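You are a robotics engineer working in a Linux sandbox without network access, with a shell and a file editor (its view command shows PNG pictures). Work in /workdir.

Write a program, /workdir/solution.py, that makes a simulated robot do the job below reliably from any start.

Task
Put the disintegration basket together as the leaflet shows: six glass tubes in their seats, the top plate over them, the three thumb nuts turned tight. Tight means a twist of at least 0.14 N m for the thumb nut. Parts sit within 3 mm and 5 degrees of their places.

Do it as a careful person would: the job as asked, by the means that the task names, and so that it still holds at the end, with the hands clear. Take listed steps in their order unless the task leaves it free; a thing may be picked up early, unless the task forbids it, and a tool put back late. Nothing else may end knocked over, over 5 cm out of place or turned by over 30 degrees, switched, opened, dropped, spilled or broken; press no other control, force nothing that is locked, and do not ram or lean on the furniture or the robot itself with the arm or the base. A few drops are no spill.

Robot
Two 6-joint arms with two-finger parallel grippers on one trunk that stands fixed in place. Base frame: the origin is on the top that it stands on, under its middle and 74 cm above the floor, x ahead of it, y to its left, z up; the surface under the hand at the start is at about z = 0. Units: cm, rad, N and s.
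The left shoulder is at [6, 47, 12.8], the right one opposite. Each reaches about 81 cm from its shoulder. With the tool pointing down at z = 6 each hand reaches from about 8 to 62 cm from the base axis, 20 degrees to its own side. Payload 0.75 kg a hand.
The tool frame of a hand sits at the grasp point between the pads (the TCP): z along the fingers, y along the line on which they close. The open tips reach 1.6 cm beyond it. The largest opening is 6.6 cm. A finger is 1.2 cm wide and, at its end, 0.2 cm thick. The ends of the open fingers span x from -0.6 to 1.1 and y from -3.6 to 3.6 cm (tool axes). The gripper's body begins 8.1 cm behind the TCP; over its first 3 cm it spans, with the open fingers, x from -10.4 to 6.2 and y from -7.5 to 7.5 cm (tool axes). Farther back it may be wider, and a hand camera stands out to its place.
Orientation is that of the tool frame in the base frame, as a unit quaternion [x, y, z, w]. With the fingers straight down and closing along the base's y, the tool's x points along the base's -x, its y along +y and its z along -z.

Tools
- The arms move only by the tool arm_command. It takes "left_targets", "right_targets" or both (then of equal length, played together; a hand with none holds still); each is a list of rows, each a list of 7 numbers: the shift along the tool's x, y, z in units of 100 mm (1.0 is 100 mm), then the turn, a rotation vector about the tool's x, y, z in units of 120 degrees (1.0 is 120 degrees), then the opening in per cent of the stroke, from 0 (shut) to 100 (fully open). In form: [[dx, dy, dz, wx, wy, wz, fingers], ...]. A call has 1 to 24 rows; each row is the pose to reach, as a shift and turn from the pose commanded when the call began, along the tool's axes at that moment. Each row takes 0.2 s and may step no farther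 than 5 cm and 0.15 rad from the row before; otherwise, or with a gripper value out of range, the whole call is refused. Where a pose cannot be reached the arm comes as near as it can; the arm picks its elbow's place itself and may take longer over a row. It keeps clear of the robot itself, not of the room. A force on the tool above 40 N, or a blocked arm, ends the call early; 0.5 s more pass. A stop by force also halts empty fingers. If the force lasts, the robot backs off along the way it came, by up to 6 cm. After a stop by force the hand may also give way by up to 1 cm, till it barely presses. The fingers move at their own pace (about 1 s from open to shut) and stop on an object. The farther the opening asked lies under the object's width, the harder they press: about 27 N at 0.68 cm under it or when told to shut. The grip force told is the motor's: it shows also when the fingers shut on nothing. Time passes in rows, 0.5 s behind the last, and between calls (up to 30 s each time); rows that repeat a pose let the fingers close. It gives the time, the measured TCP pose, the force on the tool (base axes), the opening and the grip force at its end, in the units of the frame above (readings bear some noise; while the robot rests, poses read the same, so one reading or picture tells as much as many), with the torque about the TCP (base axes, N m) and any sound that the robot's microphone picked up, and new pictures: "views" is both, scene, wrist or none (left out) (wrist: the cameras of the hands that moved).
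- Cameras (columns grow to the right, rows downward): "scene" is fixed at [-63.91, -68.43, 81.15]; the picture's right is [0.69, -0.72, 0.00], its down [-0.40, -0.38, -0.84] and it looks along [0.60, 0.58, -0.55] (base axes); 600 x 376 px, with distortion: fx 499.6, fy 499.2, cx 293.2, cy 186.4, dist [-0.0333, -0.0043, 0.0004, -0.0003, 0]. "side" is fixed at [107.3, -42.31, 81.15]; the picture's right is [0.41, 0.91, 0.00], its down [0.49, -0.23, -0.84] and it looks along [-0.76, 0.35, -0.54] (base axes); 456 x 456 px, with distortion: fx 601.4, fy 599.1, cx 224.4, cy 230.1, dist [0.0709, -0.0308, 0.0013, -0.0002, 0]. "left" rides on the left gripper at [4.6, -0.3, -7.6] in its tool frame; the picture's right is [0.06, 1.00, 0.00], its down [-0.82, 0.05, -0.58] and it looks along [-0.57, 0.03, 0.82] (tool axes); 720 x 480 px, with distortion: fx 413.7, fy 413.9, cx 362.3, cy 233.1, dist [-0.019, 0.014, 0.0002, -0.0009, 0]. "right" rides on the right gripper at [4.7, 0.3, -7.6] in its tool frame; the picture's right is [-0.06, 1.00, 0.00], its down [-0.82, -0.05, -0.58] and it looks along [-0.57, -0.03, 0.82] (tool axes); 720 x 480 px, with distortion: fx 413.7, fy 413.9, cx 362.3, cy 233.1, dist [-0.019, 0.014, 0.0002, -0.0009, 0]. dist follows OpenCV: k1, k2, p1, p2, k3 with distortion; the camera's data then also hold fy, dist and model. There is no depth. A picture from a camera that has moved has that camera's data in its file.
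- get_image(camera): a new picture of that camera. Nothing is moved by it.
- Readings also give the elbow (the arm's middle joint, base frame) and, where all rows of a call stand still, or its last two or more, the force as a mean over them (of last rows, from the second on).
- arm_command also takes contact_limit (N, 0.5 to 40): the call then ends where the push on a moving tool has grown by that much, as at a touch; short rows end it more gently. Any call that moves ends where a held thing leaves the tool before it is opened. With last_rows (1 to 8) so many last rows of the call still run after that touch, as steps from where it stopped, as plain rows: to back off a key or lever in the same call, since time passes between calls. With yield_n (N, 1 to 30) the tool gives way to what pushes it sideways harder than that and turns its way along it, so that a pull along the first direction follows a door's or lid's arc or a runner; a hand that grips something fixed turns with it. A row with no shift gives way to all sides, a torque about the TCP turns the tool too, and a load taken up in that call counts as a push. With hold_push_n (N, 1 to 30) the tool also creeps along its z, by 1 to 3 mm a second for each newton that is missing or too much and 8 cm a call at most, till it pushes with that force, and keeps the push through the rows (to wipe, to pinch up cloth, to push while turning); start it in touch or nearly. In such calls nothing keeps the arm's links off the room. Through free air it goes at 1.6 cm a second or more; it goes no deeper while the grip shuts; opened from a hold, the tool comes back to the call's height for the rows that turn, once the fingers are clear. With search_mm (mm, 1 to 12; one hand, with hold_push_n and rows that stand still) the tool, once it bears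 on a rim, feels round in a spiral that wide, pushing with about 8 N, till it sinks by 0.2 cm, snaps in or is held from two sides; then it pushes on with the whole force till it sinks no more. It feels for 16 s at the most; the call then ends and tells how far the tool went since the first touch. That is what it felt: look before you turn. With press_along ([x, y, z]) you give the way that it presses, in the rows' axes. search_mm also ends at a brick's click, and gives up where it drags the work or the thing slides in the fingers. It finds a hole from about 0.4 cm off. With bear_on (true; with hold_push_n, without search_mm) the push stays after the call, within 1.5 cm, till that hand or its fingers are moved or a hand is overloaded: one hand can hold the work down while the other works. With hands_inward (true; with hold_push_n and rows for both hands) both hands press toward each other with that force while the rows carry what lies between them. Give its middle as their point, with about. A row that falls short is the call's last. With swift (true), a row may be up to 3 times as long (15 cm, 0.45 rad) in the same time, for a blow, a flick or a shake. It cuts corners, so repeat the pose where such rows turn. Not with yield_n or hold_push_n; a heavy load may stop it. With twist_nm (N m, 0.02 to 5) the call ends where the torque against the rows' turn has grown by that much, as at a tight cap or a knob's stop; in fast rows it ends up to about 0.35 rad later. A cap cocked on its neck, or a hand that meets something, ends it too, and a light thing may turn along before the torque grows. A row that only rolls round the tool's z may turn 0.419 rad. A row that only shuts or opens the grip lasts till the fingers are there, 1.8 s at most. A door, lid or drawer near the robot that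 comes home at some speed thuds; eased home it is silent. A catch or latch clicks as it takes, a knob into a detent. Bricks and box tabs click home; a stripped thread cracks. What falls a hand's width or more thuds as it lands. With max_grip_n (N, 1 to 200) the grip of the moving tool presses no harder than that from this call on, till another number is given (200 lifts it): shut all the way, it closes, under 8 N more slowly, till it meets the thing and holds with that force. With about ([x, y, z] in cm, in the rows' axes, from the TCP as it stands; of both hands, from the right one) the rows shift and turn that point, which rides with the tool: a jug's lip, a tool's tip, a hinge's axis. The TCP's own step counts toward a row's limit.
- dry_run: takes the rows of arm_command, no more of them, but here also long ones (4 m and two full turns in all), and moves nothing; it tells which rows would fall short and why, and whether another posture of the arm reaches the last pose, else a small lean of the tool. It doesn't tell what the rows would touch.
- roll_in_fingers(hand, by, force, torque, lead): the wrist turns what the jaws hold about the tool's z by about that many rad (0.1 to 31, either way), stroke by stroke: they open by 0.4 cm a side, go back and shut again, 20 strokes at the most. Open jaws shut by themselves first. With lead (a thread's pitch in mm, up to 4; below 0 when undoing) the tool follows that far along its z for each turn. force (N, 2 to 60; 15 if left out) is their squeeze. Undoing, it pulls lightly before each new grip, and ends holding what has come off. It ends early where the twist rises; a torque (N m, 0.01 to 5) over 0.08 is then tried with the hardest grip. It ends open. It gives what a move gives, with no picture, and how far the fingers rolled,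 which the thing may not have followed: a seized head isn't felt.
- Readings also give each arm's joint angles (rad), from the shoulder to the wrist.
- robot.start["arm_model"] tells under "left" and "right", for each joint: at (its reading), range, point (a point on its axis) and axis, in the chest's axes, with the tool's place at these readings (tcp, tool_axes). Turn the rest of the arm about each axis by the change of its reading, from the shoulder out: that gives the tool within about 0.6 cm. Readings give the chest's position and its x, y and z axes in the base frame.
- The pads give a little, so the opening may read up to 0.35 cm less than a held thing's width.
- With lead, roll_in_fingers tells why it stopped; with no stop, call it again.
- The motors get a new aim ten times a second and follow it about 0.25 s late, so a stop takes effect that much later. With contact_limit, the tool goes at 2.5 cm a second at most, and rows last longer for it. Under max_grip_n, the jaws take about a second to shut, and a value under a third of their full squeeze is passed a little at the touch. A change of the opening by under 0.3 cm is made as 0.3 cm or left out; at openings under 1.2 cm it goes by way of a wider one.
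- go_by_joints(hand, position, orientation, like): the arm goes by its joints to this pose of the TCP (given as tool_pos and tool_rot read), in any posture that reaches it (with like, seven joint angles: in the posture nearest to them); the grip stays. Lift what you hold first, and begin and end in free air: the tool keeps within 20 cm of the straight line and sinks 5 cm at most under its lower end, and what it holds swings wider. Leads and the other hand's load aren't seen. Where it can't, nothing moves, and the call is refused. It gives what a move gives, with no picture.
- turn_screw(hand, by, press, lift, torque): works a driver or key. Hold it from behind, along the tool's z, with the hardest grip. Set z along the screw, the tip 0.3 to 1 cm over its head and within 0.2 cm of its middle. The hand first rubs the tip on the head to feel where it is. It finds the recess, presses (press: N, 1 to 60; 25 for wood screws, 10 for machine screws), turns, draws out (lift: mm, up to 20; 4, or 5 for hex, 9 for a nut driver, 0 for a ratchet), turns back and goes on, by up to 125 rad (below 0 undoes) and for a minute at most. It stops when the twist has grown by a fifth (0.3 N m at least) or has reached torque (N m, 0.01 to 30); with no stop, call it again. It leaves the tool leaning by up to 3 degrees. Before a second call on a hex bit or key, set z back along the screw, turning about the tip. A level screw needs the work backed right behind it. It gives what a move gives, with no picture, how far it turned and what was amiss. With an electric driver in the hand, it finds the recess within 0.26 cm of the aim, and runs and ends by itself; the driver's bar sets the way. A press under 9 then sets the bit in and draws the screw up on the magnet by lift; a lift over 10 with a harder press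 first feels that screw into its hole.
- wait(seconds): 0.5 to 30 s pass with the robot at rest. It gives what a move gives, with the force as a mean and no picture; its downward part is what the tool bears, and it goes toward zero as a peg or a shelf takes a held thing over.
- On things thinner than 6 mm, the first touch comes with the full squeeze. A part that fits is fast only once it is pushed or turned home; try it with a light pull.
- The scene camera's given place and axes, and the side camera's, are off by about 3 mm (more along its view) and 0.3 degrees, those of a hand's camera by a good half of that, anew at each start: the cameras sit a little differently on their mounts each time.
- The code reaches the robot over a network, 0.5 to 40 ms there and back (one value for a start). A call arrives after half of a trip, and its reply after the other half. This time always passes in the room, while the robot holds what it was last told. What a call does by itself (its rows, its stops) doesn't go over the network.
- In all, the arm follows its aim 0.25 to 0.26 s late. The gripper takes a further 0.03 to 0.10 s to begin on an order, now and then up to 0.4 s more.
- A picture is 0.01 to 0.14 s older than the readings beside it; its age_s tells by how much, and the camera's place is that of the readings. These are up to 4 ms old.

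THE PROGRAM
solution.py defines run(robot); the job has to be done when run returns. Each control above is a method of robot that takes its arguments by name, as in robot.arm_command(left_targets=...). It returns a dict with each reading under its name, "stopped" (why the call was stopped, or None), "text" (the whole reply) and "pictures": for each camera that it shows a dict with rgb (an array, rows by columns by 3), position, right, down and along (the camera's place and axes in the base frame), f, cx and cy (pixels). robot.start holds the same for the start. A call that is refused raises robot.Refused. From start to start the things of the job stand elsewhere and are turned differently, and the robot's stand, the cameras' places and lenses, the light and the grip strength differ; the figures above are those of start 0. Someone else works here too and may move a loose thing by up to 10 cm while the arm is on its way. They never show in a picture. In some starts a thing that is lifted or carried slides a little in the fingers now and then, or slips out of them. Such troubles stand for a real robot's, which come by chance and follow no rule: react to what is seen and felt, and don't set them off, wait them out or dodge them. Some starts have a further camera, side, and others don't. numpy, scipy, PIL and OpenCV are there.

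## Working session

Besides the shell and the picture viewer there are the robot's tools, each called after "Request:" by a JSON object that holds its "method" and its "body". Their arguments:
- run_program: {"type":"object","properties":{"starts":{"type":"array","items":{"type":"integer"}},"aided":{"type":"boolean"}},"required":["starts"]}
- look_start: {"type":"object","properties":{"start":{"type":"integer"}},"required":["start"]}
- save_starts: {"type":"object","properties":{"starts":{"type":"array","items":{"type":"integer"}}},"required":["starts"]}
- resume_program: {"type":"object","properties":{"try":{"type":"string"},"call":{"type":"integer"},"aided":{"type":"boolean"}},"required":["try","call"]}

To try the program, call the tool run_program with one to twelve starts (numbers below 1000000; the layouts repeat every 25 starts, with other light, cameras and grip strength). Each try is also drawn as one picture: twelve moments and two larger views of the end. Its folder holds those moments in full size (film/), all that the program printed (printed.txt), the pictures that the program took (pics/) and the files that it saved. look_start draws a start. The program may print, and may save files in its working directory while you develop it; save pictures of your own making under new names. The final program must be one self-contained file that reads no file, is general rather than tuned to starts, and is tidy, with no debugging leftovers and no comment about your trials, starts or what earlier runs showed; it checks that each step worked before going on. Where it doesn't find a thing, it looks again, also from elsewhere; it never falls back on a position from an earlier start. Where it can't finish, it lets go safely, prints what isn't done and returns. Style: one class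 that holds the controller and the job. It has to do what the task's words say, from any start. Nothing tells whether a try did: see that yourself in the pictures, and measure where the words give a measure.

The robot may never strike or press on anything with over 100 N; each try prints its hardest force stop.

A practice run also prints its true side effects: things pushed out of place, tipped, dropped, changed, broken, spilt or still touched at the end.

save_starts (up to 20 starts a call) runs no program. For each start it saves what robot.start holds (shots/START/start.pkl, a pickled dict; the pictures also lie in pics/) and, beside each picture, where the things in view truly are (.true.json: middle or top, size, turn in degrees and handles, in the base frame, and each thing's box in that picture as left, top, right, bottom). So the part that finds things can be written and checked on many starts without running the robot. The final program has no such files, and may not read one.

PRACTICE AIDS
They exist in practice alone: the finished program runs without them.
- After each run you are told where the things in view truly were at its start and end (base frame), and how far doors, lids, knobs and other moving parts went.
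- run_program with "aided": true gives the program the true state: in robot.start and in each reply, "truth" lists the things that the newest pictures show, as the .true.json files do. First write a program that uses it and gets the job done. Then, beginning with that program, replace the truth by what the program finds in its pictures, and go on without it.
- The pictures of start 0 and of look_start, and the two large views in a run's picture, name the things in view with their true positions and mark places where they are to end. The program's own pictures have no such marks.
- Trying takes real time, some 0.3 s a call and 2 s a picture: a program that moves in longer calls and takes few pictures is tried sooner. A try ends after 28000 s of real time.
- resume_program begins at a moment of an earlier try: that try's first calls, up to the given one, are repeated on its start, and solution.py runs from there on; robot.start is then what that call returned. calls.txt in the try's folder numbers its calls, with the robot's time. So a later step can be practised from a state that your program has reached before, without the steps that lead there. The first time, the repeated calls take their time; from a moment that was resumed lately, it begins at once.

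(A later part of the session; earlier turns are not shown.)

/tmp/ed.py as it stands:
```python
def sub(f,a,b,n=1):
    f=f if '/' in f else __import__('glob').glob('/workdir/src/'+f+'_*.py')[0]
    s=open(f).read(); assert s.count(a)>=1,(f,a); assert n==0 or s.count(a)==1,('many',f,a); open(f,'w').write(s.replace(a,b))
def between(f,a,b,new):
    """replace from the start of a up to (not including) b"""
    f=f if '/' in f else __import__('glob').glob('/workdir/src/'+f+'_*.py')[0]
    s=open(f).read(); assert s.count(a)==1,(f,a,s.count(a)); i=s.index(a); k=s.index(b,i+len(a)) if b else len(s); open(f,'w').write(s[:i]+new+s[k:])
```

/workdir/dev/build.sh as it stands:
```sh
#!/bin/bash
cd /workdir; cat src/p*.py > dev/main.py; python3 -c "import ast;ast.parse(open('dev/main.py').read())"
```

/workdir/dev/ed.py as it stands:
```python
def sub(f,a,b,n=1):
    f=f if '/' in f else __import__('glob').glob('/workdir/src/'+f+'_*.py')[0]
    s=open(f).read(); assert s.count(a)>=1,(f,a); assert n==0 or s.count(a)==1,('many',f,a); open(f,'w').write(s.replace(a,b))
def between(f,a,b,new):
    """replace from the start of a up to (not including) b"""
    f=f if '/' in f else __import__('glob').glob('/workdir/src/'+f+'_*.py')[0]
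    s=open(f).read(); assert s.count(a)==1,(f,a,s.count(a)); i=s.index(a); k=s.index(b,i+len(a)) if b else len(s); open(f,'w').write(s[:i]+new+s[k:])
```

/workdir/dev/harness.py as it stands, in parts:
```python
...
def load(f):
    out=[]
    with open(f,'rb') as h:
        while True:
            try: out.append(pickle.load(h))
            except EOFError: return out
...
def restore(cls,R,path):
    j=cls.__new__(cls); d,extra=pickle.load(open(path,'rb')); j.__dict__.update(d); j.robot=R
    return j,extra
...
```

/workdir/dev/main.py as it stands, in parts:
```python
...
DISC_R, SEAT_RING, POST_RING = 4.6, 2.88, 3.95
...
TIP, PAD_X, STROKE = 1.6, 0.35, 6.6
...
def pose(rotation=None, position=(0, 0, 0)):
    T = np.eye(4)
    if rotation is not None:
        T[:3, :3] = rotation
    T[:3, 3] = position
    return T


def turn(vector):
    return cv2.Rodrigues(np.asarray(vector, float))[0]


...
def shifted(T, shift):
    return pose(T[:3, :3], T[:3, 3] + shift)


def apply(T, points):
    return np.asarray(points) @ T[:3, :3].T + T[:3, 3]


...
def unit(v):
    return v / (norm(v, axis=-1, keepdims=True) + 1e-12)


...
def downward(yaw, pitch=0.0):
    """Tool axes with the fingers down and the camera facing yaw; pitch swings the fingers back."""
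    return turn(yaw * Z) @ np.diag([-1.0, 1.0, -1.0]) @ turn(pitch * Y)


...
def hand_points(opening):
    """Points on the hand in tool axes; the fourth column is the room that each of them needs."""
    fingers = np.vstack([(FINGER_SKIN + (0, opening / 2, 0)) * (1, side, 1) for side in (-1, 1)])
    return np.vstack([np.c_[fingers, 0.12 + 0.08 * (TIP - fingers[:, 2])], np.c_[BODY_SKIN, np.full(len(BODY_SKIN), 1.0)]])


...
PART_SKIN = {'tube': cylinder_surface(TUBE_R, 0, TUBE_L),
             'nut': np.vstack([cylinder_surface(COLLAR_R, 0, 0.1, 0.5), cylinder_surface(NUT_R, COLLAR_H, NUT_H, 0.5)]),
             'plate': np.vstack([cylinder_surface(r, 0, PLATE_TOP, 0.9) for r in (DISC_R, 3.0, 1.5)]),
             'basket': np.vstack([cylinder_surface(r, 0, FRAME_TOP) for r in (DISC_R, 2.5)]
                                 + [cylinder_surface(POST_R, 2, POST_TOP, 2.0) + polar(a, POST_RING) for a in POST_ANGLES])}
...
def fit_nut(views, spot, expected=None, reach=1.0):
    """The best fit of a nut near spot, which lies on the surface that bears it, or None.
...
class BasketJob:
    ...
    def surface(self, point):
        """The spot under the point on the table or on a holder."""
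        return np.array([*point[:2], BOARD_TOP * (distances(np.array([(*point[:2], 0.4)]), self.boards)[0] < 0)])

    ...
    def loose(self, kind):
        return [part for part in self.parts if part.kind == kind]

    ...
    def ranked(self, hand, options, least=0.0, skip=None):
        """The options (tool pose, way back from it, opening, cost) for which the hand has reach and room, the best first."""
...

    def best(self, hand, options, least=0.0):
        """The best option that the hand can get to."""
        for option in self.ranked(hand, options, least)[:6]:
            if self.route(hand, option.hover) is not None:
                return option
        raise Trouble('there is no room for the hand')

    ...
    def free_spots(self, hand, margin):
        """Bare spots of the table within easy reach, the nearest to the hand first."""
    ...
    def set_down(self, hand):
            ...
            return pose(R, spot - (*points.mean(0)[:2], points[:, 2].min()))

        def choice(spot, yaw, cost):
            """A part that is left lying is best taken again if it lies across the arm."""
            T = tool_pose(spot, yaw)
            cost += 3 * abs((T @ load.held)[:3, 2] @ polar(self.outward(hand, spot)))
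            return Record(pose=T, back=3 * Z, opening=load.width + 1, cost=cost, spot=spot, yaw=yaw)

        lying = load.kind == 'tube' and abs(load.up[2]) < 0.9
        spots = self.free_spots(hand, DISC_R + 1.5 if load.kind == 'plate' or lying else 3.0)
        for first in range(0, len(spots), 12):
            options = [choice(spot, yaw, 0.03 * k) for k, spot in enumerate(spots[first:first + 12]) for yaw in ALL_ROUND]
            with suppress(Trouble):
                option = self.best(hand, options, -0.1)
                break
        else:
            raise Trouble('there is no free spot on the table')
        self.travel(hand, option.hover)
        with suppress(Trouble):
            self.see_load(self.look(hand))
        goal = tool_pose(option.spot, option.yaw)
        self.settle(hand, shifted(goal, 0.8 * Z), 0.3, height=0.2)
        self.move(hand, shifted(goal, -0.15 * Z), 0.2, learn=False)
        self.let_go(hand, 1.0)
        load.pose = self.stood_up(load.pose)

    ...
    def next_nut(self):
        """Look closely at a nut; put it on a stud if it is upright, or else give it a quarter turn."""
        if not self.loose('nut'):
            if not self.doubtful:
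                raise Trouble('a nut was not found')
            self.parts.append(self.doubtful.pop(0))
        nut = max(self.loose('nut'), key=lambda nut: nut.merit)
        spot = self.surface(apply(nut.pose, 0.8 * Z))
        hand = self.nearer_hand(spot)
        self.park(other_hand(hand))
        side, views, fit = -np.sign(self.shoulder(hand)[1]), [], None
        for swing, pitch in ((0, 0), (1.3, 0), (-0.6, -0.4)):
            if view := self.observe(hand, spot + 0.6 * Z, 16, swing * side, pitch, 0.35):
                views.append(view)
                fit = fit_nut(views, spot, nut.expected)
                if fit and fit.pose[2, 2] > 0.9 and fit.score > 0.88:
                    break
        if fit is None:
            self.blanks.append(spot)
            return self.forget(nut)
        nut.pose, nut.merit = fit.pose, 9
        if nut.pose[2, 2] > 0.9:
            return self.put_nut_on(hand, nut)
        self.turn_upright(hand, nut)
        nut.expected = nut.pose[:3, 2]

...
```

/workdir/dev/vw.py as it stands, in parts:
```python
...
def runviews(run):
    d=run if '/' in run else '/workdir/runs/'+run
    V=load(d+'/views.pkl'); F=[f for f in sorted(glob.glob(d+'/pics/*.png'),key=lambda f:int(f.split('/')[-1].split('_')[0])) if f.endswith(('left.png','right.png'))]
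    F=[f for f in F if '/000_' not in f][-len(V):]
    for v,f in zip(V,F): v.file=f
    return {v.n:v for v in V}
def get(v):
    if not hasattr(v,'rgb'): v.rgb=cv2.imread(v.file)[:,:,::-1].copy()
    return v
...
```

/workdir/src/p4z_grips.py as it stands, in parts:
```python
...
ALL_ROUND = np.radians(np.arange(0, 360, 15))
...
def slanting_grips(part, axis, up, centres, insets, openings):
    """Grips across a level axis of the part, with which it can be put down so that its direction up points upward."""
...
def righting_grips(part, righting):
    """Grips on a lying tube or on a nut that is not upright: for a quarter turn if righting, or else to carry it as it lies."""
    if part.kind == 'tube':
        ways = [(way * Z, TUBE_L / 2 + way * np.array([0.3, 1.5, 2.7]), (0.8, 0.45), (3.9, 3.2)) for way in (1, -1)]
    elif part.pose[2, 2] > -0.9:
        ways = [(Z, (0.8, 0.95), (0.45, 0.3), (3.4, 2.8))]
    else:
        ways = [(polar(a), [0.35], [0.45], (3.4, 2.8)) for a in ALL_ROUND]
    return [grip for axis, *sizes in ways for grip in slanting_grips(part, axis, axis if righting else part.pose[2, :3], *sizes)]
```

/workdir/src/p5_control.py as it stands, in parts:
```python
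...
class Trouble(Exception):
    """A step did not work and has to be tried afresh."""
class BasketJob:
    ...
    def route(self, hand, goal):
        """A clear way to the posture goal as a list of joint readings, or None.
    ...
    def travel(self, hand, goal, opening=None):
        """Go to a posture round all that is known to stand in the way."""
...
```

View /workdir/v/a.png

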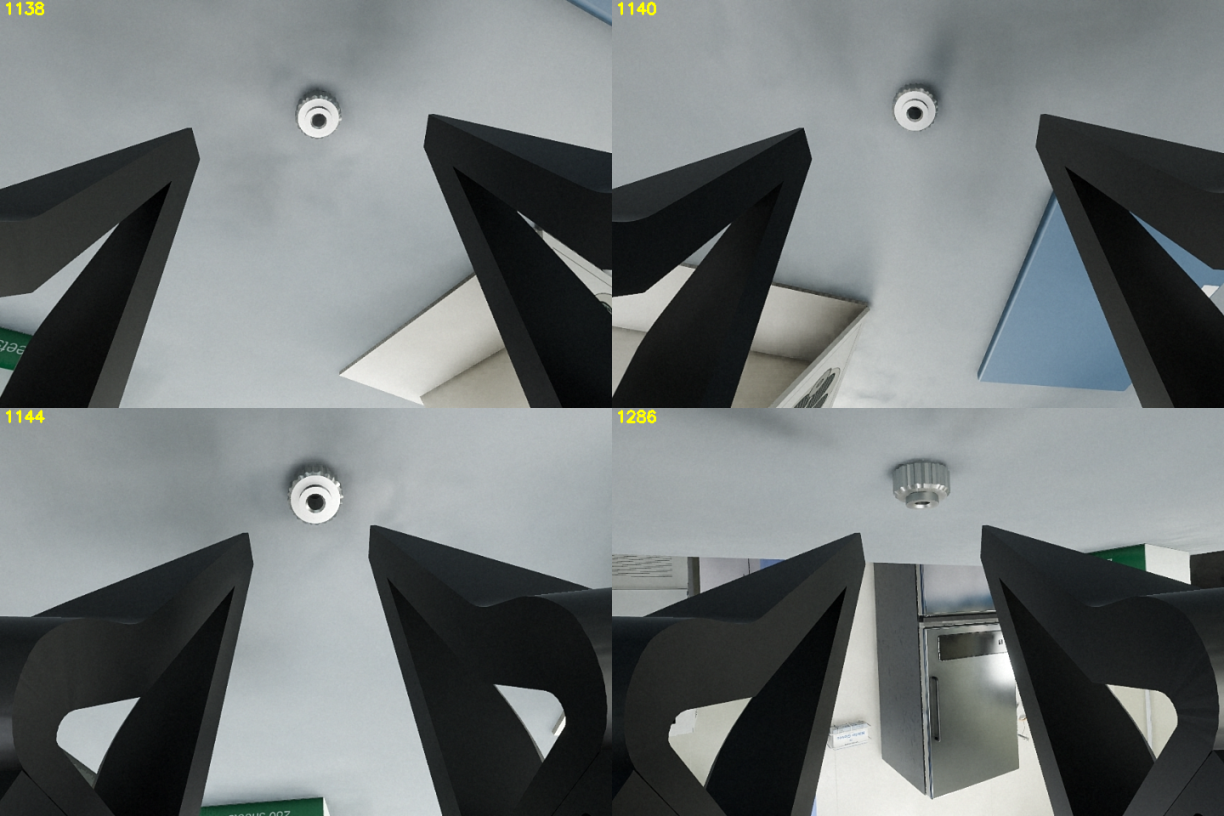

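```bash
cd /workdir/dev; python3 - <<'E'
from at import *
hand=hand_points(3.4)
for h0,name in ((0.85,'flat nut'),(0.98,'lying nut'),(0.8,'upright')):
  for inset in (.45,.3):
    out=[]
    for t in range(-60,64,4):
        T=pose(downward(0,np.radians(t)),(0,0,h0))@pose(None,(-PAD_X,0,inset-TIP)); z=apply(T,hand[:,:3])[:,2]-hand[:,3]; f=hand[:,2]>-7
        if abs(t)>30: out.append('%d:%.1f/%.1f'%(t,z[f].min(),z[~f].min()))
    print(name,inset,*out)
E
```

```text
flat nut 0.45 -60:0.1/-1.0 -56:0.1/-0.3 -52:0.1/0.4 -48:0.1/1.1 -44:0.1/1.8 -40:0.1/2.5 -36:0.1/3.2 -32:0.1/3.8 32:0.1/1.6 36:0.1/0.5 40:0.1/-0.6 44:0.1/-1.7 48:0.1/-2.8 52:0.1/-3.9 56:0.1/-4.9 60:0.1/-6.0
flat nut 0.3 -60:0.1/-1.0 -56:0.1/-0.2 -52:0.2/0.5 -48:0.2/1.2 -44:0.2/1.9 -40:0.2/2.6 -36:0.2/3.3 -32:0.2/4.0 32:0.2/1.7 36:0.2/0.6 40:0.2/-0.5 44:0.2/-1.6 48:0.2/-2.7 52:0.2/-3.8 56:0.1/-4.9 60:0.1/-5.9
lying nut 0.45 -60:0.2/-0.9 -56:0.2/-0.2 -52:0.2/0.5 -48:0.2/1.2 -44:0.2/1.9 -40:0.2/2.6 -36:0.2/3.3 -32:0.2/4.0 32:0.2/1.7 36:0.2/0.6 40:0.2/-0.5 44:0.2/-1.6 48:0.2/-2.7 52:0.2/-3.7 56:0.2/-4.8 60:0.2/-5.8
lying nut 0.3 -60:0.3/-0.8 -56:0.3/-0.1 -52:0.3/0.6 -48:0.3/1.3 -44:0.3/2.0 -40:0.3/2.7 -36:0.3/3.4 -32:0.3/4.1 32:0.3/1.8 36:0.3/0.7 40:0.3/-0.4 44:0.3/-1.5 48:0.3/-2.6 52:0.3/-3.7 56:0.3/-4.7 60:0.3/-5.8
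upright 0.45 -60:0.0/-1.1 -56:0.0/-0.4 -52:0.0/0.3 -48:0.0/1.0 -44:0.0/1.7 -40:0.0/2.4 -36:0.0/3.1 -32:0.0/3.8 32:0.0/1.5 36:0.0/0.4 40:0.0/-0.7 44:0.0/-1.8 48:0.0/-2.9 52:0.0/-3.9 56:0.0/-5.0 60:0.0/-6.0
upright 0.3 -60:0.1/-1.0 -56:0.1/-0.3 -52:0.1/0.4 -48:0.1/1.1 -44:0.1/1.9 -40:0.1/2.6 -36:0.1/3.2 -32:0.2/3.9 32:0.2/1.7 36:0.1/0.6 40:0.1/-0.6 44:0.1/-1.7 48:0.1/-2.8 52:0.1/-3.8 56:0.1/-4.9 60:0.1/-5.9
```

```bash
cd /workdir; python3 - <<'E'
import sys; sys.path.insert(0,'dev')
from ed import *
sub('/workdir/src/p4z_grips.py','''    """Grips on a lying tube or on a nut that is not upright: for a quarter turn if righting, or else to carry it as it lies."""
''','''    """Grips on a lying tube or on a nut that is not upright: for a quarter turn if righting, or else to carry it as it lies.

    A nut is turned a little less, which leaves the hand more room, and tips over the rest by itself.
    """
    up, short = part.pose[2, :3], 0.18 * (part.kind == 'nut')
''')
sub('/workdir/src/p4z_grips.py','slanting_grips(part, axis, axis if righting else part.pose[2, :3], *sizes)','slanting_grips(part, axis, unit(axis + short * up) if righting else up, *sizes)')
sub('p7','''    def best(self, hand, options, least=0.0):
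        """The best option that the hand can get to."""
        for option in self.ranked(hand, options, least)[:6]:
            if self.route(hand, option.hover) is not None:
''','''    def best(self, hand, options, least=0.0, suits=bool):
        """The best option that suits and that the hand can get to."""
        for option in self.ranked(hand, options, least)[:6]:
            if suits(option) and self.route(hand, option.hover) is not None:
''')
between('p7',"        lying = load.kind == 'tube' and","        self.travel(hand, option.hover)\n        with",'''        def handy(option):
            """Whether the part will stand there, or else can be given its next quarter turn."""
            part = Record(kind=load.kind, pose=option.pose @ load.held)
            return standing or self.ranked(hand, righting_grips(part, True), 0.03)

        standing = (abs(load.up[2]) if load.kind == 'tube' else load.up[2]) > 0.9
        spots = self.free_spots(hand, 3.0 if load.kind == 'nut' or load.kind == 'tube' and standing else DISC_R + 1.5)
        for suits, first in itertools.product((handy, bool), range(0, min(len(spots), 72), 12)):
            options = [choice(spot, yaw, 0.03 * k) for k, spot in enumerate(spots[first:first + 12]) for yaw in ALL_ROUND]
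            with suppress(Trouble):
                option = self.best(hand, options, -0.1, suits)
                break
        else:
            raise Trouble('there is no free spot on the table')
''')
sub('p8','''        nut.pose, nut.merit = fit.pose, 9
''','''        sunk = spot[2] - apply(fit.pose, PART_SKIN['nut'])[:, 2].min()
        nut.pose, nut.merit = shifted(fit.pose, max(sunk, 0) * Z), 9
''')
E
dev/build.sh; cd dev; cat > d27.py <<'E'
"""close looks at nuts: collects (run, views, spot, expected, truth)"""
import sys,re; sys.path.insert(0,'/workdir/dev')
from vw import *
from at import job_at
out=[]
for d in sorted(x for p in sys.argv[1:] for x in glob.glob(f'/workdir/runs/{p}_start*')):
    run=d.split('/')[-1]; V=runviews(run)
    for f in glob.glob(d+'/ck_*.pkl'):
        c=int(re.findall(r'ck_(\d+)',f)[0]); j,_=restore(BasketJob,None,f); b=j.basket
        if not b.capped or b.nuts-b.tight or not j.loose('nut'): continue
        nut=max(j.loose('nut'),key=lambda n:n.merit); spot=j.surface(apply(nut.pose,.8*Z))
        ns=list(itertools.takewhile(lambda n:V[n].opening>6 and norm(V[n].pose[:3,3]-spot)<25,[n for n in sorted(V) if c<n<=c+8]))[:3]
        if not ns: continue
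        T=[t for t in V[ns[0]].truth if t['name']=='thumb nut' and norm(t['centre'][:2]-spot[:2])<3]
        out.append((run,ns,spot,nut.expected,min(T,key=lambda t:norm(t['centre'][:2]-spot[:2])) if T else None))
pickle.dump(out,open('looks.pkl','wb')); print(len(out))
E
cat > d28.py <<'E'
import sys,re; sys.path.insert(0,'/workdir/dev')
from vw import *
VV={}
for run,ns,spot,exp,t in sorted(pickle.load(open('looks.pkl','rb')),key=lambda x:x[:2]):
    if t and t['tilt']<10 and 'all' not in sys.argv: continue
    if run not in VV: VV={run:runviews(run)}
    vs=[get(VV[run][n]) for n in ns]; f=fit_nut(vs,spot,exp)
    print(run,ns,t and (t['tilt'],t['yaw'],'spot off',(spot-t['centre'])[:2]),'->',f and ('%.2f'%f.score,f.pose[:3,2],apply(f.pose,.6*Z)-(t['centre'] if t else 0)),'exp',exp)
E
python3 d27.py 034 035; python3 d28.py
```

```text
76
034_start0 [688, 690, 692] (90, 174.0, 'spot off', array([-0.62, -0.25])) -> ('0.58', array([-0.2 , -0.98,  0.02]), array([-0.18, -0.15, -0.03])) exp None
034_start0 [711, 713, 715] (90, -148.0, 'spot off', array([-0.11, -0.28])) -> ('0.64', array([ 0.49, -0.87, -0.  ]), array([-0.3 , -0.17, -0.06])) exp [ 0.5  -0.87  0.02]
034_start0 [956, 958, 960] (90, -148.0, 'spot off', array([-0.95, -0.75])) -> ('0.72', array([ 0.48, -0.87, -0.  ]), array([-0.19, -0.2 , -0.18])) exp None
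034_start0 [1018, 1020, 1022] (90, -148.0, 'spot off', array([-0.95, -0.62])) -> ('0.61', array([ 0.48, -0.88,  0.02]), array([-0.28, -0.23, -0.07])) exp None
034_start0 [1090, 1092, 1094] (90, -148.0, 'spot off', array([-0.95, -0.62])) -> ('0.65', array([ 0.4 , -0.92,  0.02]), array([-0.12, -0.27, -0.2 ])) exp None
034_start13 [630, 632, 634] (180, -84.0, 'spot off', array([-0.18, -0.15])) -> ('0.74', array([ 0.,  0., -1.]), array([ 0.27,  0.13, -0.01])) exp None
034_start13 [654, 656, 658] (90, 105.0, 'spot off', array([ 0.05, -0.23])) -> ('0.74', array([-0.95, -0.32,  0.03]), array([ 0.29,  0.17, -0.12])) exp [-0.96 -0.28 -0.  ]
034_start14 [835, 837, 839] (180, -46.0, 'spot off', array([-0.35, -0.02])) -> ('0.78', array([ 0., -0., -1.]), array([ 0.29,  0.14, -0.02])) exp None
034_start14 [860, 862, 864] (90, 30.0, 'spot off', array([-0.16, -0.06])) -> ('0.76', array([-0.51,  0.86, -0.01]), array([ 0.29, -0.06, -0.15])) exp [-0.5   0.87  0.  ]
034_start14 [884, 886, 888] (90, 30.0, 'spot off', array([0.13, 0.05])) -> ('0.79', array([-0.52,  0.85,  0.04]), array([ 0.22, -0.07, -0.05])) exp [-0.5   0.87 -0.01]
034_start14 [907, 909, 911] (90, 30.0, 'spot off', array([0.17, 0.01])) -> ('0.76', array([-0.52,  0.85,  0.05]), array([ 0.29, -0.06, -0.11])) exp [-0.5   0.86  0.04]
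034_start14 [930, 932, 934] (90, 30.0, 'spot off', array([0.12, 0.04])) -> ('0.78', array([-0.49,  0.87, -0.01]), array([ 0.27, -0.07, -0.16])) exp [-0.5   0.86  0.05]
034_start14 [954, 956, 958] (90, 30.0, 'spot off', array([0.02, 0.09])) -> ('0.75', array([-0.5 ,  0.86,  0.01]), array([ 0.26, -0.  , -0.12])) exp [-0.5   0.86 -0.01]
034_start14 [978, 980, 982] (90, 30.0, 'spot off', array([0.14, 0.07])) -> ('0.74', array([-0.51,  0.86,  0.01]), array([ 0.31, -0.05, -0.13])) exp [-0.51  0.86  0.01]
034_start14 [1001, 1003, 1005] (90, 30.0, 'spot off', array([0.07, 0.07])) -> ('0.70', array([-0.51,  0.86, -0.  ]), array([ 0.25, -0.07, -0.15])) exp [-0.51  0.86  0.01]
034_start14 [1024, 1026, 1028] (90, 30.0, 'spot off', array([0.18, 0.16])) -> ('0.73', array([-0.5 ,  0.86,  0.01]), array([ 0.29, -0.02, -0.13])) exp [-0.5   0.87 -0.  ]
034_start14 [1047, 1049, 1051] (90, 30.0, 'spot off', array([0.05, 0.09])) -> ('0.75', array([-0.5 ,  0.87,  0.  ]), array([ 0.25, -0.06, -0.13])) exp [-0.5   0.86  0.01]
034_start14 [1070, 1072, 1074] (90, 30.0, 'spot off', array([0.08, 0.13])) -> ('0.77', array([-0.49,  0.87, -0.03]), array([ 0.3 , -0.06, -0.12])) exp [-0.5   0.87  0.  ]
034_start14 [1093, 1095, 1097] (90, 30.0, 'spot off', array([0.11, 0.06])) -> ('0.78', array([-0.5 ,  0.87, -0.01]), array([ 0.29, -0.05, -0.14])) exp [-0.5   0.86 -0.03]
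034_start14 [1116, 1118, 1120] (90, 30.0, 'spot off', array([ 0.09, -0.01])) -> ('0.79', array([-0.52,  0.85,  0.04]), array([ 0.26, -0.1 , -0.11])) exp [-0.5   0.86 -0.01]
034_start14 [1139, 1141, 1143] (90, 29.0, 'spot off', array([0.13, 0.07])) -> ('0.68', array([-0.55,  0.84,  0.03]), array([ 0.31,  0.04, -0.13])) exp [-0.49  0.87  0.04]
034_start14 [1169, 1171, 1173] (90, 30.0, 'spot off', array([-0.12, -0.13])) -> ('0.79', array([-0.53,  0.85, -0.02]), array([ 0.24,  0.01, -0.08])) exp [-0.51  0.86  0.03]
034_start14 [1193, 1195, 1197] (90, 30.0, 'spot off', array([0.02, 0.16])) -> ('0.70', array([-0.49,  0.87, -0.01]), array([ 0.29,  0.03, -0.16])) exp [-0.49  0.87 -0.02]
034_start14 [1221, 1223, 1225] (90, 30.0, 'spot off', array([0.04, 0.27])) -> ('0.72', array([-0.52,  0.85,  0.07]), array([ 0.14, -0.01, -0.01])) exp [-0.5   0.86 -0.01]
035_start0 [873, 875, 877] (90, 174.0, 'spot off', array([-0.62, -0.25])) -> ('0.70', array([-0.16, -0.99, -0.04]), array([-0.09, -0.1 , -0.11])) exp None
035_start0 [896, 898, 900] (180, 128.0, 'spot off', array([-0.69,  1.24])) -> None exp [ 0.5  -0.86 -0.04]
035_start0 [1138, 1140, 1142] (180, 128.0, 'spot off', array([-0.7 , -0.48])) -> ('0.81', array([ 0.,  0., -1.]), array([-0.08, -0.26, -0.12])) exp None
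035_start0 [1161, 1163, 1165] (180, 113.0, 'spot off', array([-0.23, -0.14])) -> ('0.79', array([ 0.,  0., -1.]), array([-0.19, -0.27, -0.08])) exp [ 0.01  0.   -1.  ]
035_start0 [1184, 1186, 1188] (180, 112.0, 'spot off', array([-0.13, -0.1 ])) -> ('0.87', array([ 0., -0., -1.]), array([-0.09, -0.19, -0.1 ])) exp [-0.  0. -1.]
035_start0 [1207, 1209, 1211] (180, 126.0, 'spot off', array([-0.14, -0.07])) -> ('0.87', array([-0., -0., -1.]), array([-0.16, -0.22, -0.1 ])) exp [ 0.   -0.01 -1.  ]
035_start0 [1230, 1232, 1234] (180, 139.0, 'spot off', array([-0.19, -0.05])) -> ('0.76', array([-0.,  0., -1.]), array([-0.19, -0.24, -0.1 ])) exp [ 0. -0. -1.]
035_start0 [1257, 1259, 1261] (178, 151.0, 'spot off', array([-0.12, -0.07])) -> ('0.78', array([-0.,  0., -1.]), array([-0.1 , -0.19, -0.13])) exp [-0.  0. -1.]
035_start0 [1280, 1282, 1284] (180, -179.0, 'spot off', array([-0.22, -0.03])) -> ('0.78', array([-0.,  0., -1.]), array([-0.19, -0.22, -0.08])) exp [-0. -0. -1.]
035_start0 [1304, 1306, 1308] (90, -150.0, 'spot off', array([-0.34, -0.11])) -> ('0.61', array([-0.55,  0.83,  0.03]), array([ 0.01, -0.13, -0.21])) exp [-0.5   0.87  0.  ]
035_start0 [1333, 1335, 1337] (90, -149.0, 'spot off', array([-0.24,  0.09])) -> ('0.71', array([-0.5 ,  0.86,  0.06]), array([-0.12, -0.2 , -0.23])) exp [-0.5   0.87  0.03]
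035_start0 [1356, 1358, 1360] (90, -149.0, 'spot off', array([-0.3,  0.2])) -> ('0.69', array([-0.51,  0.86,  0.08]), array([-0.1 , -0.15, -0.24])) exp [-0.5   0.86  0.06]
035_start10 [748, 750, 753] (90, -154.0, 'spot off', array([-1.27, -0.05])) -> ('0.66', array([ 0.47, -0.88, -0.01]), array([-0.66, -0.18, -0.06])) exp None
035_start10 [819, 821, 823] None -> None exp None
035_start10 [875, 877, 879] None -> None exp None
035_start10 [931, 933, 935] None -> None exp None
035_start10 [987, 989, 992] (90, -154.0, 'spot off', array([-1.02, -0.05])) -> ('0.70', array([ 0.48, -0.88, -0.  ]), array([-0.55, -0.07, -0.  ])) exp None
035_start13 [799, 801, 803] (90, -162.0, 'spot off', array([-0.98,  0.38])) -> None exp None
035_start13 [1087, 1089, 1091] None -> None exp None
```

```bash
cd /workdir; ls dev | head -100; wc -l src/*.py
```

```text
__pycache__
at.py
build.sh
ck.txt
crop.py
d1.py
d10.py
d11.py
d12.py
d13.py
d14.py
d15.py
d16.py
d17.py
d18.py
d19.py
d2.py
d20.py
d21.py
d22.py
d23.py
d24.py
d25.py
d26.py
d27.py
d28.py
d3.py
d4.py
d5.py
d6.py
d7.py
d8.py
d9.py
e20.py
e21.py
e22.py
e23.py
e24.py
e25.py
e26.py
e27.py
e28.py
e29.py
e30.py
e31.py
e32.py
e33.py
ed.py
exp1.py
exp10.py
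exp2.py
exp3.py
exp4.py
exp5.py
exp6.py
exp7.py
exp8.py
harness.py
kin.py
lay.py
looks.pkl
main.py
mates.py
mont.py
oldmain.py
seats.pkl
sinks.pkl
studs.pkl
tab.py
tk.py
tr.sh
trace_.py
tt.sh
tw.txt
use.sh
var.txt
vw.py
zoom.py
   202 src/p1_geometry.py
   118 src/p2_space.py
   373 src/p3_vision.py
   263 src/p4_finding.py
    53 src/p4z_grips.py
   362 src/p5_control.py
   227 src/p6_seeing.py
   208 src/p7_handling.py
   306 src/p8_job.py
  2112 total
```

```bash
cd /workdir; cat src/p1_geometry.py src/p2_space.py
```

```text
"""Assemble a disintegration basket: six glass tubes, the top plate, three thumb nuts.

The arms' readings are off by several degrees, so the program first calibrates each arm on
pictures of the basket frame. Every part is then located with a hand camera by fitting its known
shape to the picture's edges, measured again in the fingers, and checked once it is in place.
Lengths are in cm, angles in rad; poses are 4 x 4 matrices in the base frame.
"""
import itertools
from contextlib import suppress
from types import SimpleNamespace as Record

import cv2
import numpy as np
from numpy.linalg import inv, norm
from scipy.optimize import least_squares
from scipy.spatial.transform import Rotation

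HANDS = ('left', 'right')
X, Y, Z = np.eye(3)

# The parts. Frame and top plate share their pattern; z counts from a part's underside.
DISC_R, SEAT_RING, POST_RING = 4.6, 2.88, 3.95
SEAT_ANGLES = np.radians(np.arange(0, 360, 60))
POST_ANGLES = np.radians([90, 210, 330])
FRAME_TOP, SEAT_EDGE, SEAT_FLOOR, SEAT_R = 1.18, 1.06, 0.4, 1.26
POST_R, STUD_R, SHOULDER, POST_TOP = 0.395, 0.24, 7.55, 9.15
PLATE_TOP, HOLE_R, EYE_R, STEM_R, STEM_TOP = 0.6, 1.285, 0.28, 0.595, 4.66
TUBE_R, BORE_R, TUBE_L, TUBE_TOP, TINT_R, BAND = 1.24, 1.05, 7.75, 8.15, 1.1, 0.28
NUT_R, NUT_H, FACE_R, COLLAR_R, COLLAR_H, THREAD_R, MOUTH_R = 0.98, 1.2, 0.9, 0.6, 0.4, 0.277, 0.33
PLATE_HOLDER, TUBE_HOLDER, BOARD_TOP = (19.0, 12.8), (17.0, 12.0), 0.8
PEGS, PEG_R, PEG_TOP = np.array([(x, y, 0) for x in (-5.8, 0, 5.8) for y in (-2.15, 3.45)]), 0.9, 2.0

# The arms' servos, per joint: half the friction dead band, and the sag per N m of gravity load.
DEAD_BAND = np.array([3.0, 13.0, 4.5, 2.0, 2.5, 2.5]) * 1e-3
SAG = np.array([0.0, 2.7, 2.5, 15.0, 5.0, 0.0]) * 1e-3
JOINTS = [0, 1, 3, 4, 5, 6]
SHOULDER_JOINT = np.arange(6) == 1
TIP, PAD_X, STROKE = 1.6, 0.35, 6.6


# ---------------------------------------------------------------------------------- geometry

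def pose(rotation=None, position=(0, 0, 0)):
    T = np.eye(4)
    if rotation is not None:
        T[:3, :3] = rotation
    T[:3, 3] = position
    return T


def turn(vector):
    return cv2.Rodrigues(np.asarray(vector, float))[0]


def turn_vector(rotation):
    return Rotation.from_matrix(rotation).as_rotvec()


def nudge(step):
    """The pose of a small motion given as rotation vector and shift."""
    return pose(turn(step[:3]), step[3:])


def flat_pose(x, y, z, yaw=0.0):
    return pose(turn(yaw * Z), (x, y, z))


def shifted(T, shift):
    return pose(T[:3, :3], T[:3, 3] + shift)


def apply(T, points):
    return np.asarray(points) @ T[:3, :3].T + T[:3, 3]


def difference(A, B):
    """Rotation vector and shift, in base axes, that take pose B to pose A."""
    return np.r_[turn_vector(A[:3, :3] @ B[:3, :3].T), A[:3, 3] - B[:3, 3]]


def blend(A, B, share):
    step = share * difference(B, A)
    return pose(turn(step[:3]) @ A[:3, :3], A[:3, 3] + step[3:])


def unit(v):
    return v / (norm(v, axis=-1, keepdims=True) + 1e-12)


def polar(angle, radius=1.0, z=0.0):
    return np.array([radius * np.cos(angle), radius * np.sin(angle), z])


def heading(v):
    return np.arctan2(v[1], v[0])


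def wrap(angle, period=2 * np.pi):
    return (angle + period / 2) % period - period / 2


def nearest_rotation(matrix):
    u, _, v = np.linalg.svd(matrix)
    return u @ v


def align(a, b):
    """The least rotation that takes direction a to direction b."""
    axis = np.cross(a, b)
    if norm(axis) < 1e-9:
        return np.eye(3) if a @ b > 0 else turn(np.pi * unit(np.cross(a, (0.6, 0.8, 0.0))))
    return turn(unit(axis) * np.arctan2(norm(axis), a @ b))


def axis_pose(position, axis):
    return pose(align(Z, unit(np.asarray(axis, float))), position)


def downward(yaw, pitch=0.0):
    """Tool axes with the fingers down and the camera facing yaw; pitch swings the fingers back."""
    return turn(yaw * Z) @ np.diag([-1.0, 1.0, -1.0]) @ turn(pitch * Y)


# -------------------------------------------------------------------------------- kinematics

def make_chain(model, chest):
    axes = unit(np.array(model['axis'], float)[JOINTS])
    tool = pose(nearest_rotation(np.array(model['tool_axes']).T), np.add(model['tcp'], chest))
    points = np.array(model['point'])[JOINTS] + chest
    return Record(axes=axes, points=points, tool=tool, at=np.array(model['at'])[JOINTS],
                  limits=np.array(model['range'])[JOINTS], wrist=apply(inv(tool), points[4]),
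                  upper=norm(points[2] - points[1]), fore=norm(points[4] - points[2]))


def forward(chain, q):
    """The tool's pose, and the direction and a point of each joint's axis."""
    R, t = np.eye(3), np.zeros(3)
    axes, points = np.empty((6, 3)), np.empty((6, 3))
    for j, angle in enumerate(q - chain.at):
        axes[j], points[j] = R @ chain.axes[j], R @ chain.points[j] + t
        R = R @ turn(chain.axes[j] * angle)
        t = points[j] - R @ chain.points[j]
    return pose(R, t) @ chain.tool, axes, points


def jacobian(T, axes, points):
    return np.vstack([axes.T, np.cross(axes, T[:3, 3] - points).T])


def inverse(chain, goal, seed):
    """Joint angles near seed that give the pose, or None."""
    q = np.array(seed, float)
    for _ in range(30):
        T, axes, points = forward(chain, q)
        J = jacobian(T, axes, points)
        step = np.linalg.solve(J.T @ J + 1e-6 * np.eye(6), J.T @ difference(goal, T))
        size = np.abs(step).max()
        q += step * min(1.0, 0.5 / max(size, 1e-9))
        if size < 1e-5:
            return q if norm(difference(goal, T)) < 0.01 else None
    return None


def angle_about(axis, a, b):
    """The turn about axis that takes direction a nearest to direction b."""
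    return np.arctan2(np.cross(a, b) @ axis, a @ b - (a @ axis) * (b @ axis))


def reach_angles(chain, wrist):
    """Heading and rise of the upper arm, and the elbow's bend, that put the wrist there; None if too far."""
    way = wrist - chain.points[1]
    a, b, d = chain.upper, chain.fore, norm(way)
    if not 8 < d < a + b:
        return None
    rise = np.arcsin(way[2] / d) + np.arccos((a * a + d * d - b * b) / (2 * a * d))
    return np.array([heading(way), -rise, np.arccos((d * d - a * a - b * b) / (2 * a * b))])


def posture(chain, goal):
    """Joint angles, good to a few mrad, that give the pose with the elbow up and the wrist bent down."""
    angles = reach_angles(chain, apply(goal, chain.wrist))
    if angles is None:
        return None
    change = (angles - reach_angles(chain, chain.points[4])) * (chain.axes[0, 2], 1, 1)
    q = np.r_[wrap(chain.at[:3] + change), 0, 0, 0]
    T, axes, _ = forward(chain, q)
    q[3] = angle_about(axes[3], np.cross(axes[4], T[:3, 2]), goal[:3, 2])
    q[4] = np.arccos(np.clip(T[:3, 2] @ goal[:3, 2], -1, 1))
    bent = turn(q[3] * axes[3]) @ turn(q[4] * axes[4])
    q[5] = angle_about(bent @ axes[5], bent @ T[:3, 0], goal[:3, 0])
    return q


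def gravity_load(chain, q):
    """A rough figure for the torque that the arm's own weight puts on each joint."""
    T, axes, p = forward(chain, q)
    masses = ((0.3 * p[1] + 0.7 * p[2], 0.8, 1), ((p[2] + p[4]) / 2, 0.7, 2), ((p[4] + T[:3, 3]) / 2, 0.9, 4))
    load = np.zeros(6)
    for centre, mass, last in masses:
        load[:last + 1] += mass * (np.cross(centre - p, -0.0981 * Z) * axes).sum(1)[:last + 1]
    return load


# ------------------------------------------------------------------------------------- space
# A solid is a row: the inverse of its pose (12 numbers), its half sizes, and 1 if it is round about z.

def block(T, low, high, round_=False):
    low, high = np.asarray(low, float), np.asarray(high, float)
    return np.r_[inv(T @ pose(None, (low + high) / 2))[:3].ravel(), (high - low) / 2, round_]


def cylinder(T, radius, low, high):
    return block(T, (-radius, -radius, low), (radius, radius, high), True)


def rod(a, b, radius):
    return cylinder(axis_pose(a, np.subtract(b, a)), radius, -radius / 2, norm(np.subtract(b, a)) + radius / 2)


def distances(points, solids):
    """The signed distance from each point to the nearest solid."""
    nearest = np.full(len(points), 99.0)
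    low, high = points.min(0), points.max(0)
    for solid in solids:
        M, half = solid[:12].reshape(3, 4), solid[12:15]
        centre = -M[:, 3] @ M[:, :3]
        if (np.maximum(low - centre, centre - high) - np.abs(M[:, :3].T) @ half).max() > 6:
            continue
        p = np.abs(points @ M[:, :3].T + M[:, 3])
        gaps = np.c_[np.hypot(p[:, 0], p[:, 1]) - half[0], p[:, 2] - half[2]] if solid[15] else p - half
        outside = np.maximum(gaps, 0)
        nearest = np.minimum(nearest, np.sqrt((outside * outside).sum(1)) + np.minimum(gaps.max(1), 0))
    return nearest


def box_surface(low, high, spacing):
    grid = np.array(list(itertools.product(*(np.linspace(a, b, int((b - a) / spacing) + 2) for a, b in zip(low, high)))))
    return grid[(np.isclose(grid, low) | np.isclose(grid, high)).any(1)]


def cylinder_surface(radius, low, high, spacing=1.2):
    return np.array([polar(a, radius, z) for z in np.linspace(low, high, int((high - low) / spacing) + 2)
                     for a in np.linspace(0, 2 * np.pi, max(6, int(6.3 * radius / spacing)), endpoint=False)])


# The hand in tool axes. A finger is a row of sections (z, least and most x, inner and outer y).
FINGER_SECTIONS = np.array([(TIP, -0.15, 0.85, 0.0, 0.25), (-2.0, -1.5, 1.65, 0.3, 1.7), (-4.0, -2.8, 2.6, 0.45, 2.7),
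                            (-5.5, -2.9, 2.8, 0.6, 2.8), (-7.5, -2.1, 2.1, 0.6, 2.8)])
HAND_BLOCKS = (((-3.2, -7.5, -11), (2.6, 7.5, -7.4)), ((2.6, -1.2, -10), (6.2, 1.2, -7.2)),
               ((-12, -2.6, -14), (-3.2, 2.6, -8.6)), ((-4, -4, -23), (4, 4, -11)))


def finger_points(sections):
    """Points round one finger, its pad at y = 0."""
    return np.array([(x, y, z) for z, x0, x1, y0, y1 in sections for x in (x0, (x0 + x1) / 2, x1) for y in (y0, y1)])


FINE_SECTIONS = np.array([np.interp([-TIP, -1.1, -0.6, 0.0, 0.7, 1.4, 2.1, 3.0, 4.0, 5.5, 7.4], -FINGER_SECTIONS[:, 0], column)
                          for column in FINGER_SECTIONS.T]).T
FINGER_HULL, FINGER_SKIN = finger_points(FINGER_SECTIONS), finger_points(FINE_SECTIONS)
BODY_SKIN = np.vstack([box_surface(low, high, 2.4) for low, high in HAND_BLOCKS])


def hand_points(opening):
    """Points on the hand in tool axes; the fourth column is the room that each of them needs."""
    fingers = np.vstack([(FINGER_SKIN + (0, opening / 2, 0)) * (1, side, 1) for side in (-1, 1)])
    return np.vstack([np.c_[fingers, 0.12 + 0.08 * (TIP - fingers[:, 2])], np.c_[BODY_SKIN, np.full(len(BODY_SKIN), 1.0)]])


def arm_solids(chain, q, opening):
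    T, _, points = forward(chain, q)
    fingers = [block(T, (x0, -y1 - opening / 2, b[0]), (x1, y1 + opening / 2, a[0]))
               for a, b in zip(FINE_SECTIONS, FINE_SECTIONS[1:]) for _, x0, x1, _, y1 in [(a + b) / 2]]
    return (fingers + [block(T, low, high) for low, high in HAND_BLOCKS]
            + [rod(points[1], points[2], 6.0), rod(points[2], points[4], 4.0)])


TABLE = block(pose(), (-200, -200, -20), (200, 200, 0))
MAST = [cylinder(pose(), 5.5, 0, 12.5), rod((0, 0, 11), (-16, 0, 55), 3.0)]
LEAFLET_WIDTH, LEAFLET_LENGTH, LEAFLET_LEAN = 42.0, 30.5, np.radians(30)


def leaflet_face(foot):
    """The pose of the leaflet's face (z up along it) from that of the middle of its lower edge."""
    return foot @ pose(turn(LEAFLET_LEAN * Y))


def leaflet_solids(foot, width=LEAFLET_WIDTH):
    return [block(leaflet_face(foot), (-0.3, -width / 2, 0), (12, width / 2, LEAFLET_LENGTH))]


def seat_pose(basket, seat):
    return basket.pose @ pose(None, polar(SEAT_ANGLES[seat], SEAT_RING, SEAT_FLOOR))


def stud_pose(basket, stud):
    """The pose of a nut that is screwed home on this stud."""
    return basket.pose @ pose(None, polar(POST_ANGLES[stud], POST_RING, SHOULDER + PLATE_TOP))


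def part_solids(part):
    T = part.pose
    if part.kind == 'tube':
        return [cylinder(T, TUBE_R, 0, TUBE_L)]
    if part.kind == 'nut':
        return [cylinder(T, NUT_R, 0, NUT_H)]
    if part.kind == 'plate':
        return [cylinder(T, DISC_R, 0, PLATE_TOP), cylinder(T, STEM_R, 0, STEM_TOP)]
    posts = [T @ pose(None, polar(a, POST_RING)) for a in POST_ANGLES]
    solids = [cylinder(T, DISC_R, 0, FRAME_TOP)] + [cylinder(P, *post) for P in posts for post in ((POST_R, 0, SHOULDER), (STUD_R, 0, POST_TOP))]
    solids += [cylinder(seat_pose(part, seat), TUBE_R, 0, TUBE_L) for seat in part.filled]
    solids += [cylinder(stud_pose(part, stud), NUT_R, 0, NUT_H + 0.5 * (stud not in part.tight)) for stud in part.nuts]
    return solids + (part_solids(Record(kind='plate', pose=shifted(T, SHOULDER * Z))) if part.capped else [])


PART_SKIN = {'tube': cylinder_surface(TUBE_R, 0, TUBE_L),
             'nut': np.vstack([cylinder_surface(COLLAR_R, 0, 0.1, 0.5), cylinder_surface(NUT_R, COLLAR_H, NUT_H, 0.5)]),
             'plate': np.vstack([cylinder_surface(r, 0, PLATE_TOP, 0.9) for r in (DISC_R, 3.0, 1.5)]),
             'basket': np.vstack([cylinder_surface(r, 0, FRAME_TOP) for r in (DISC_R, 2.5)]
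                                 + [cylinder_surface(POST_R, 2, POST_TOP, 2.0) + polar(a, POST_RING) for a in POST_ANGLES])}
```

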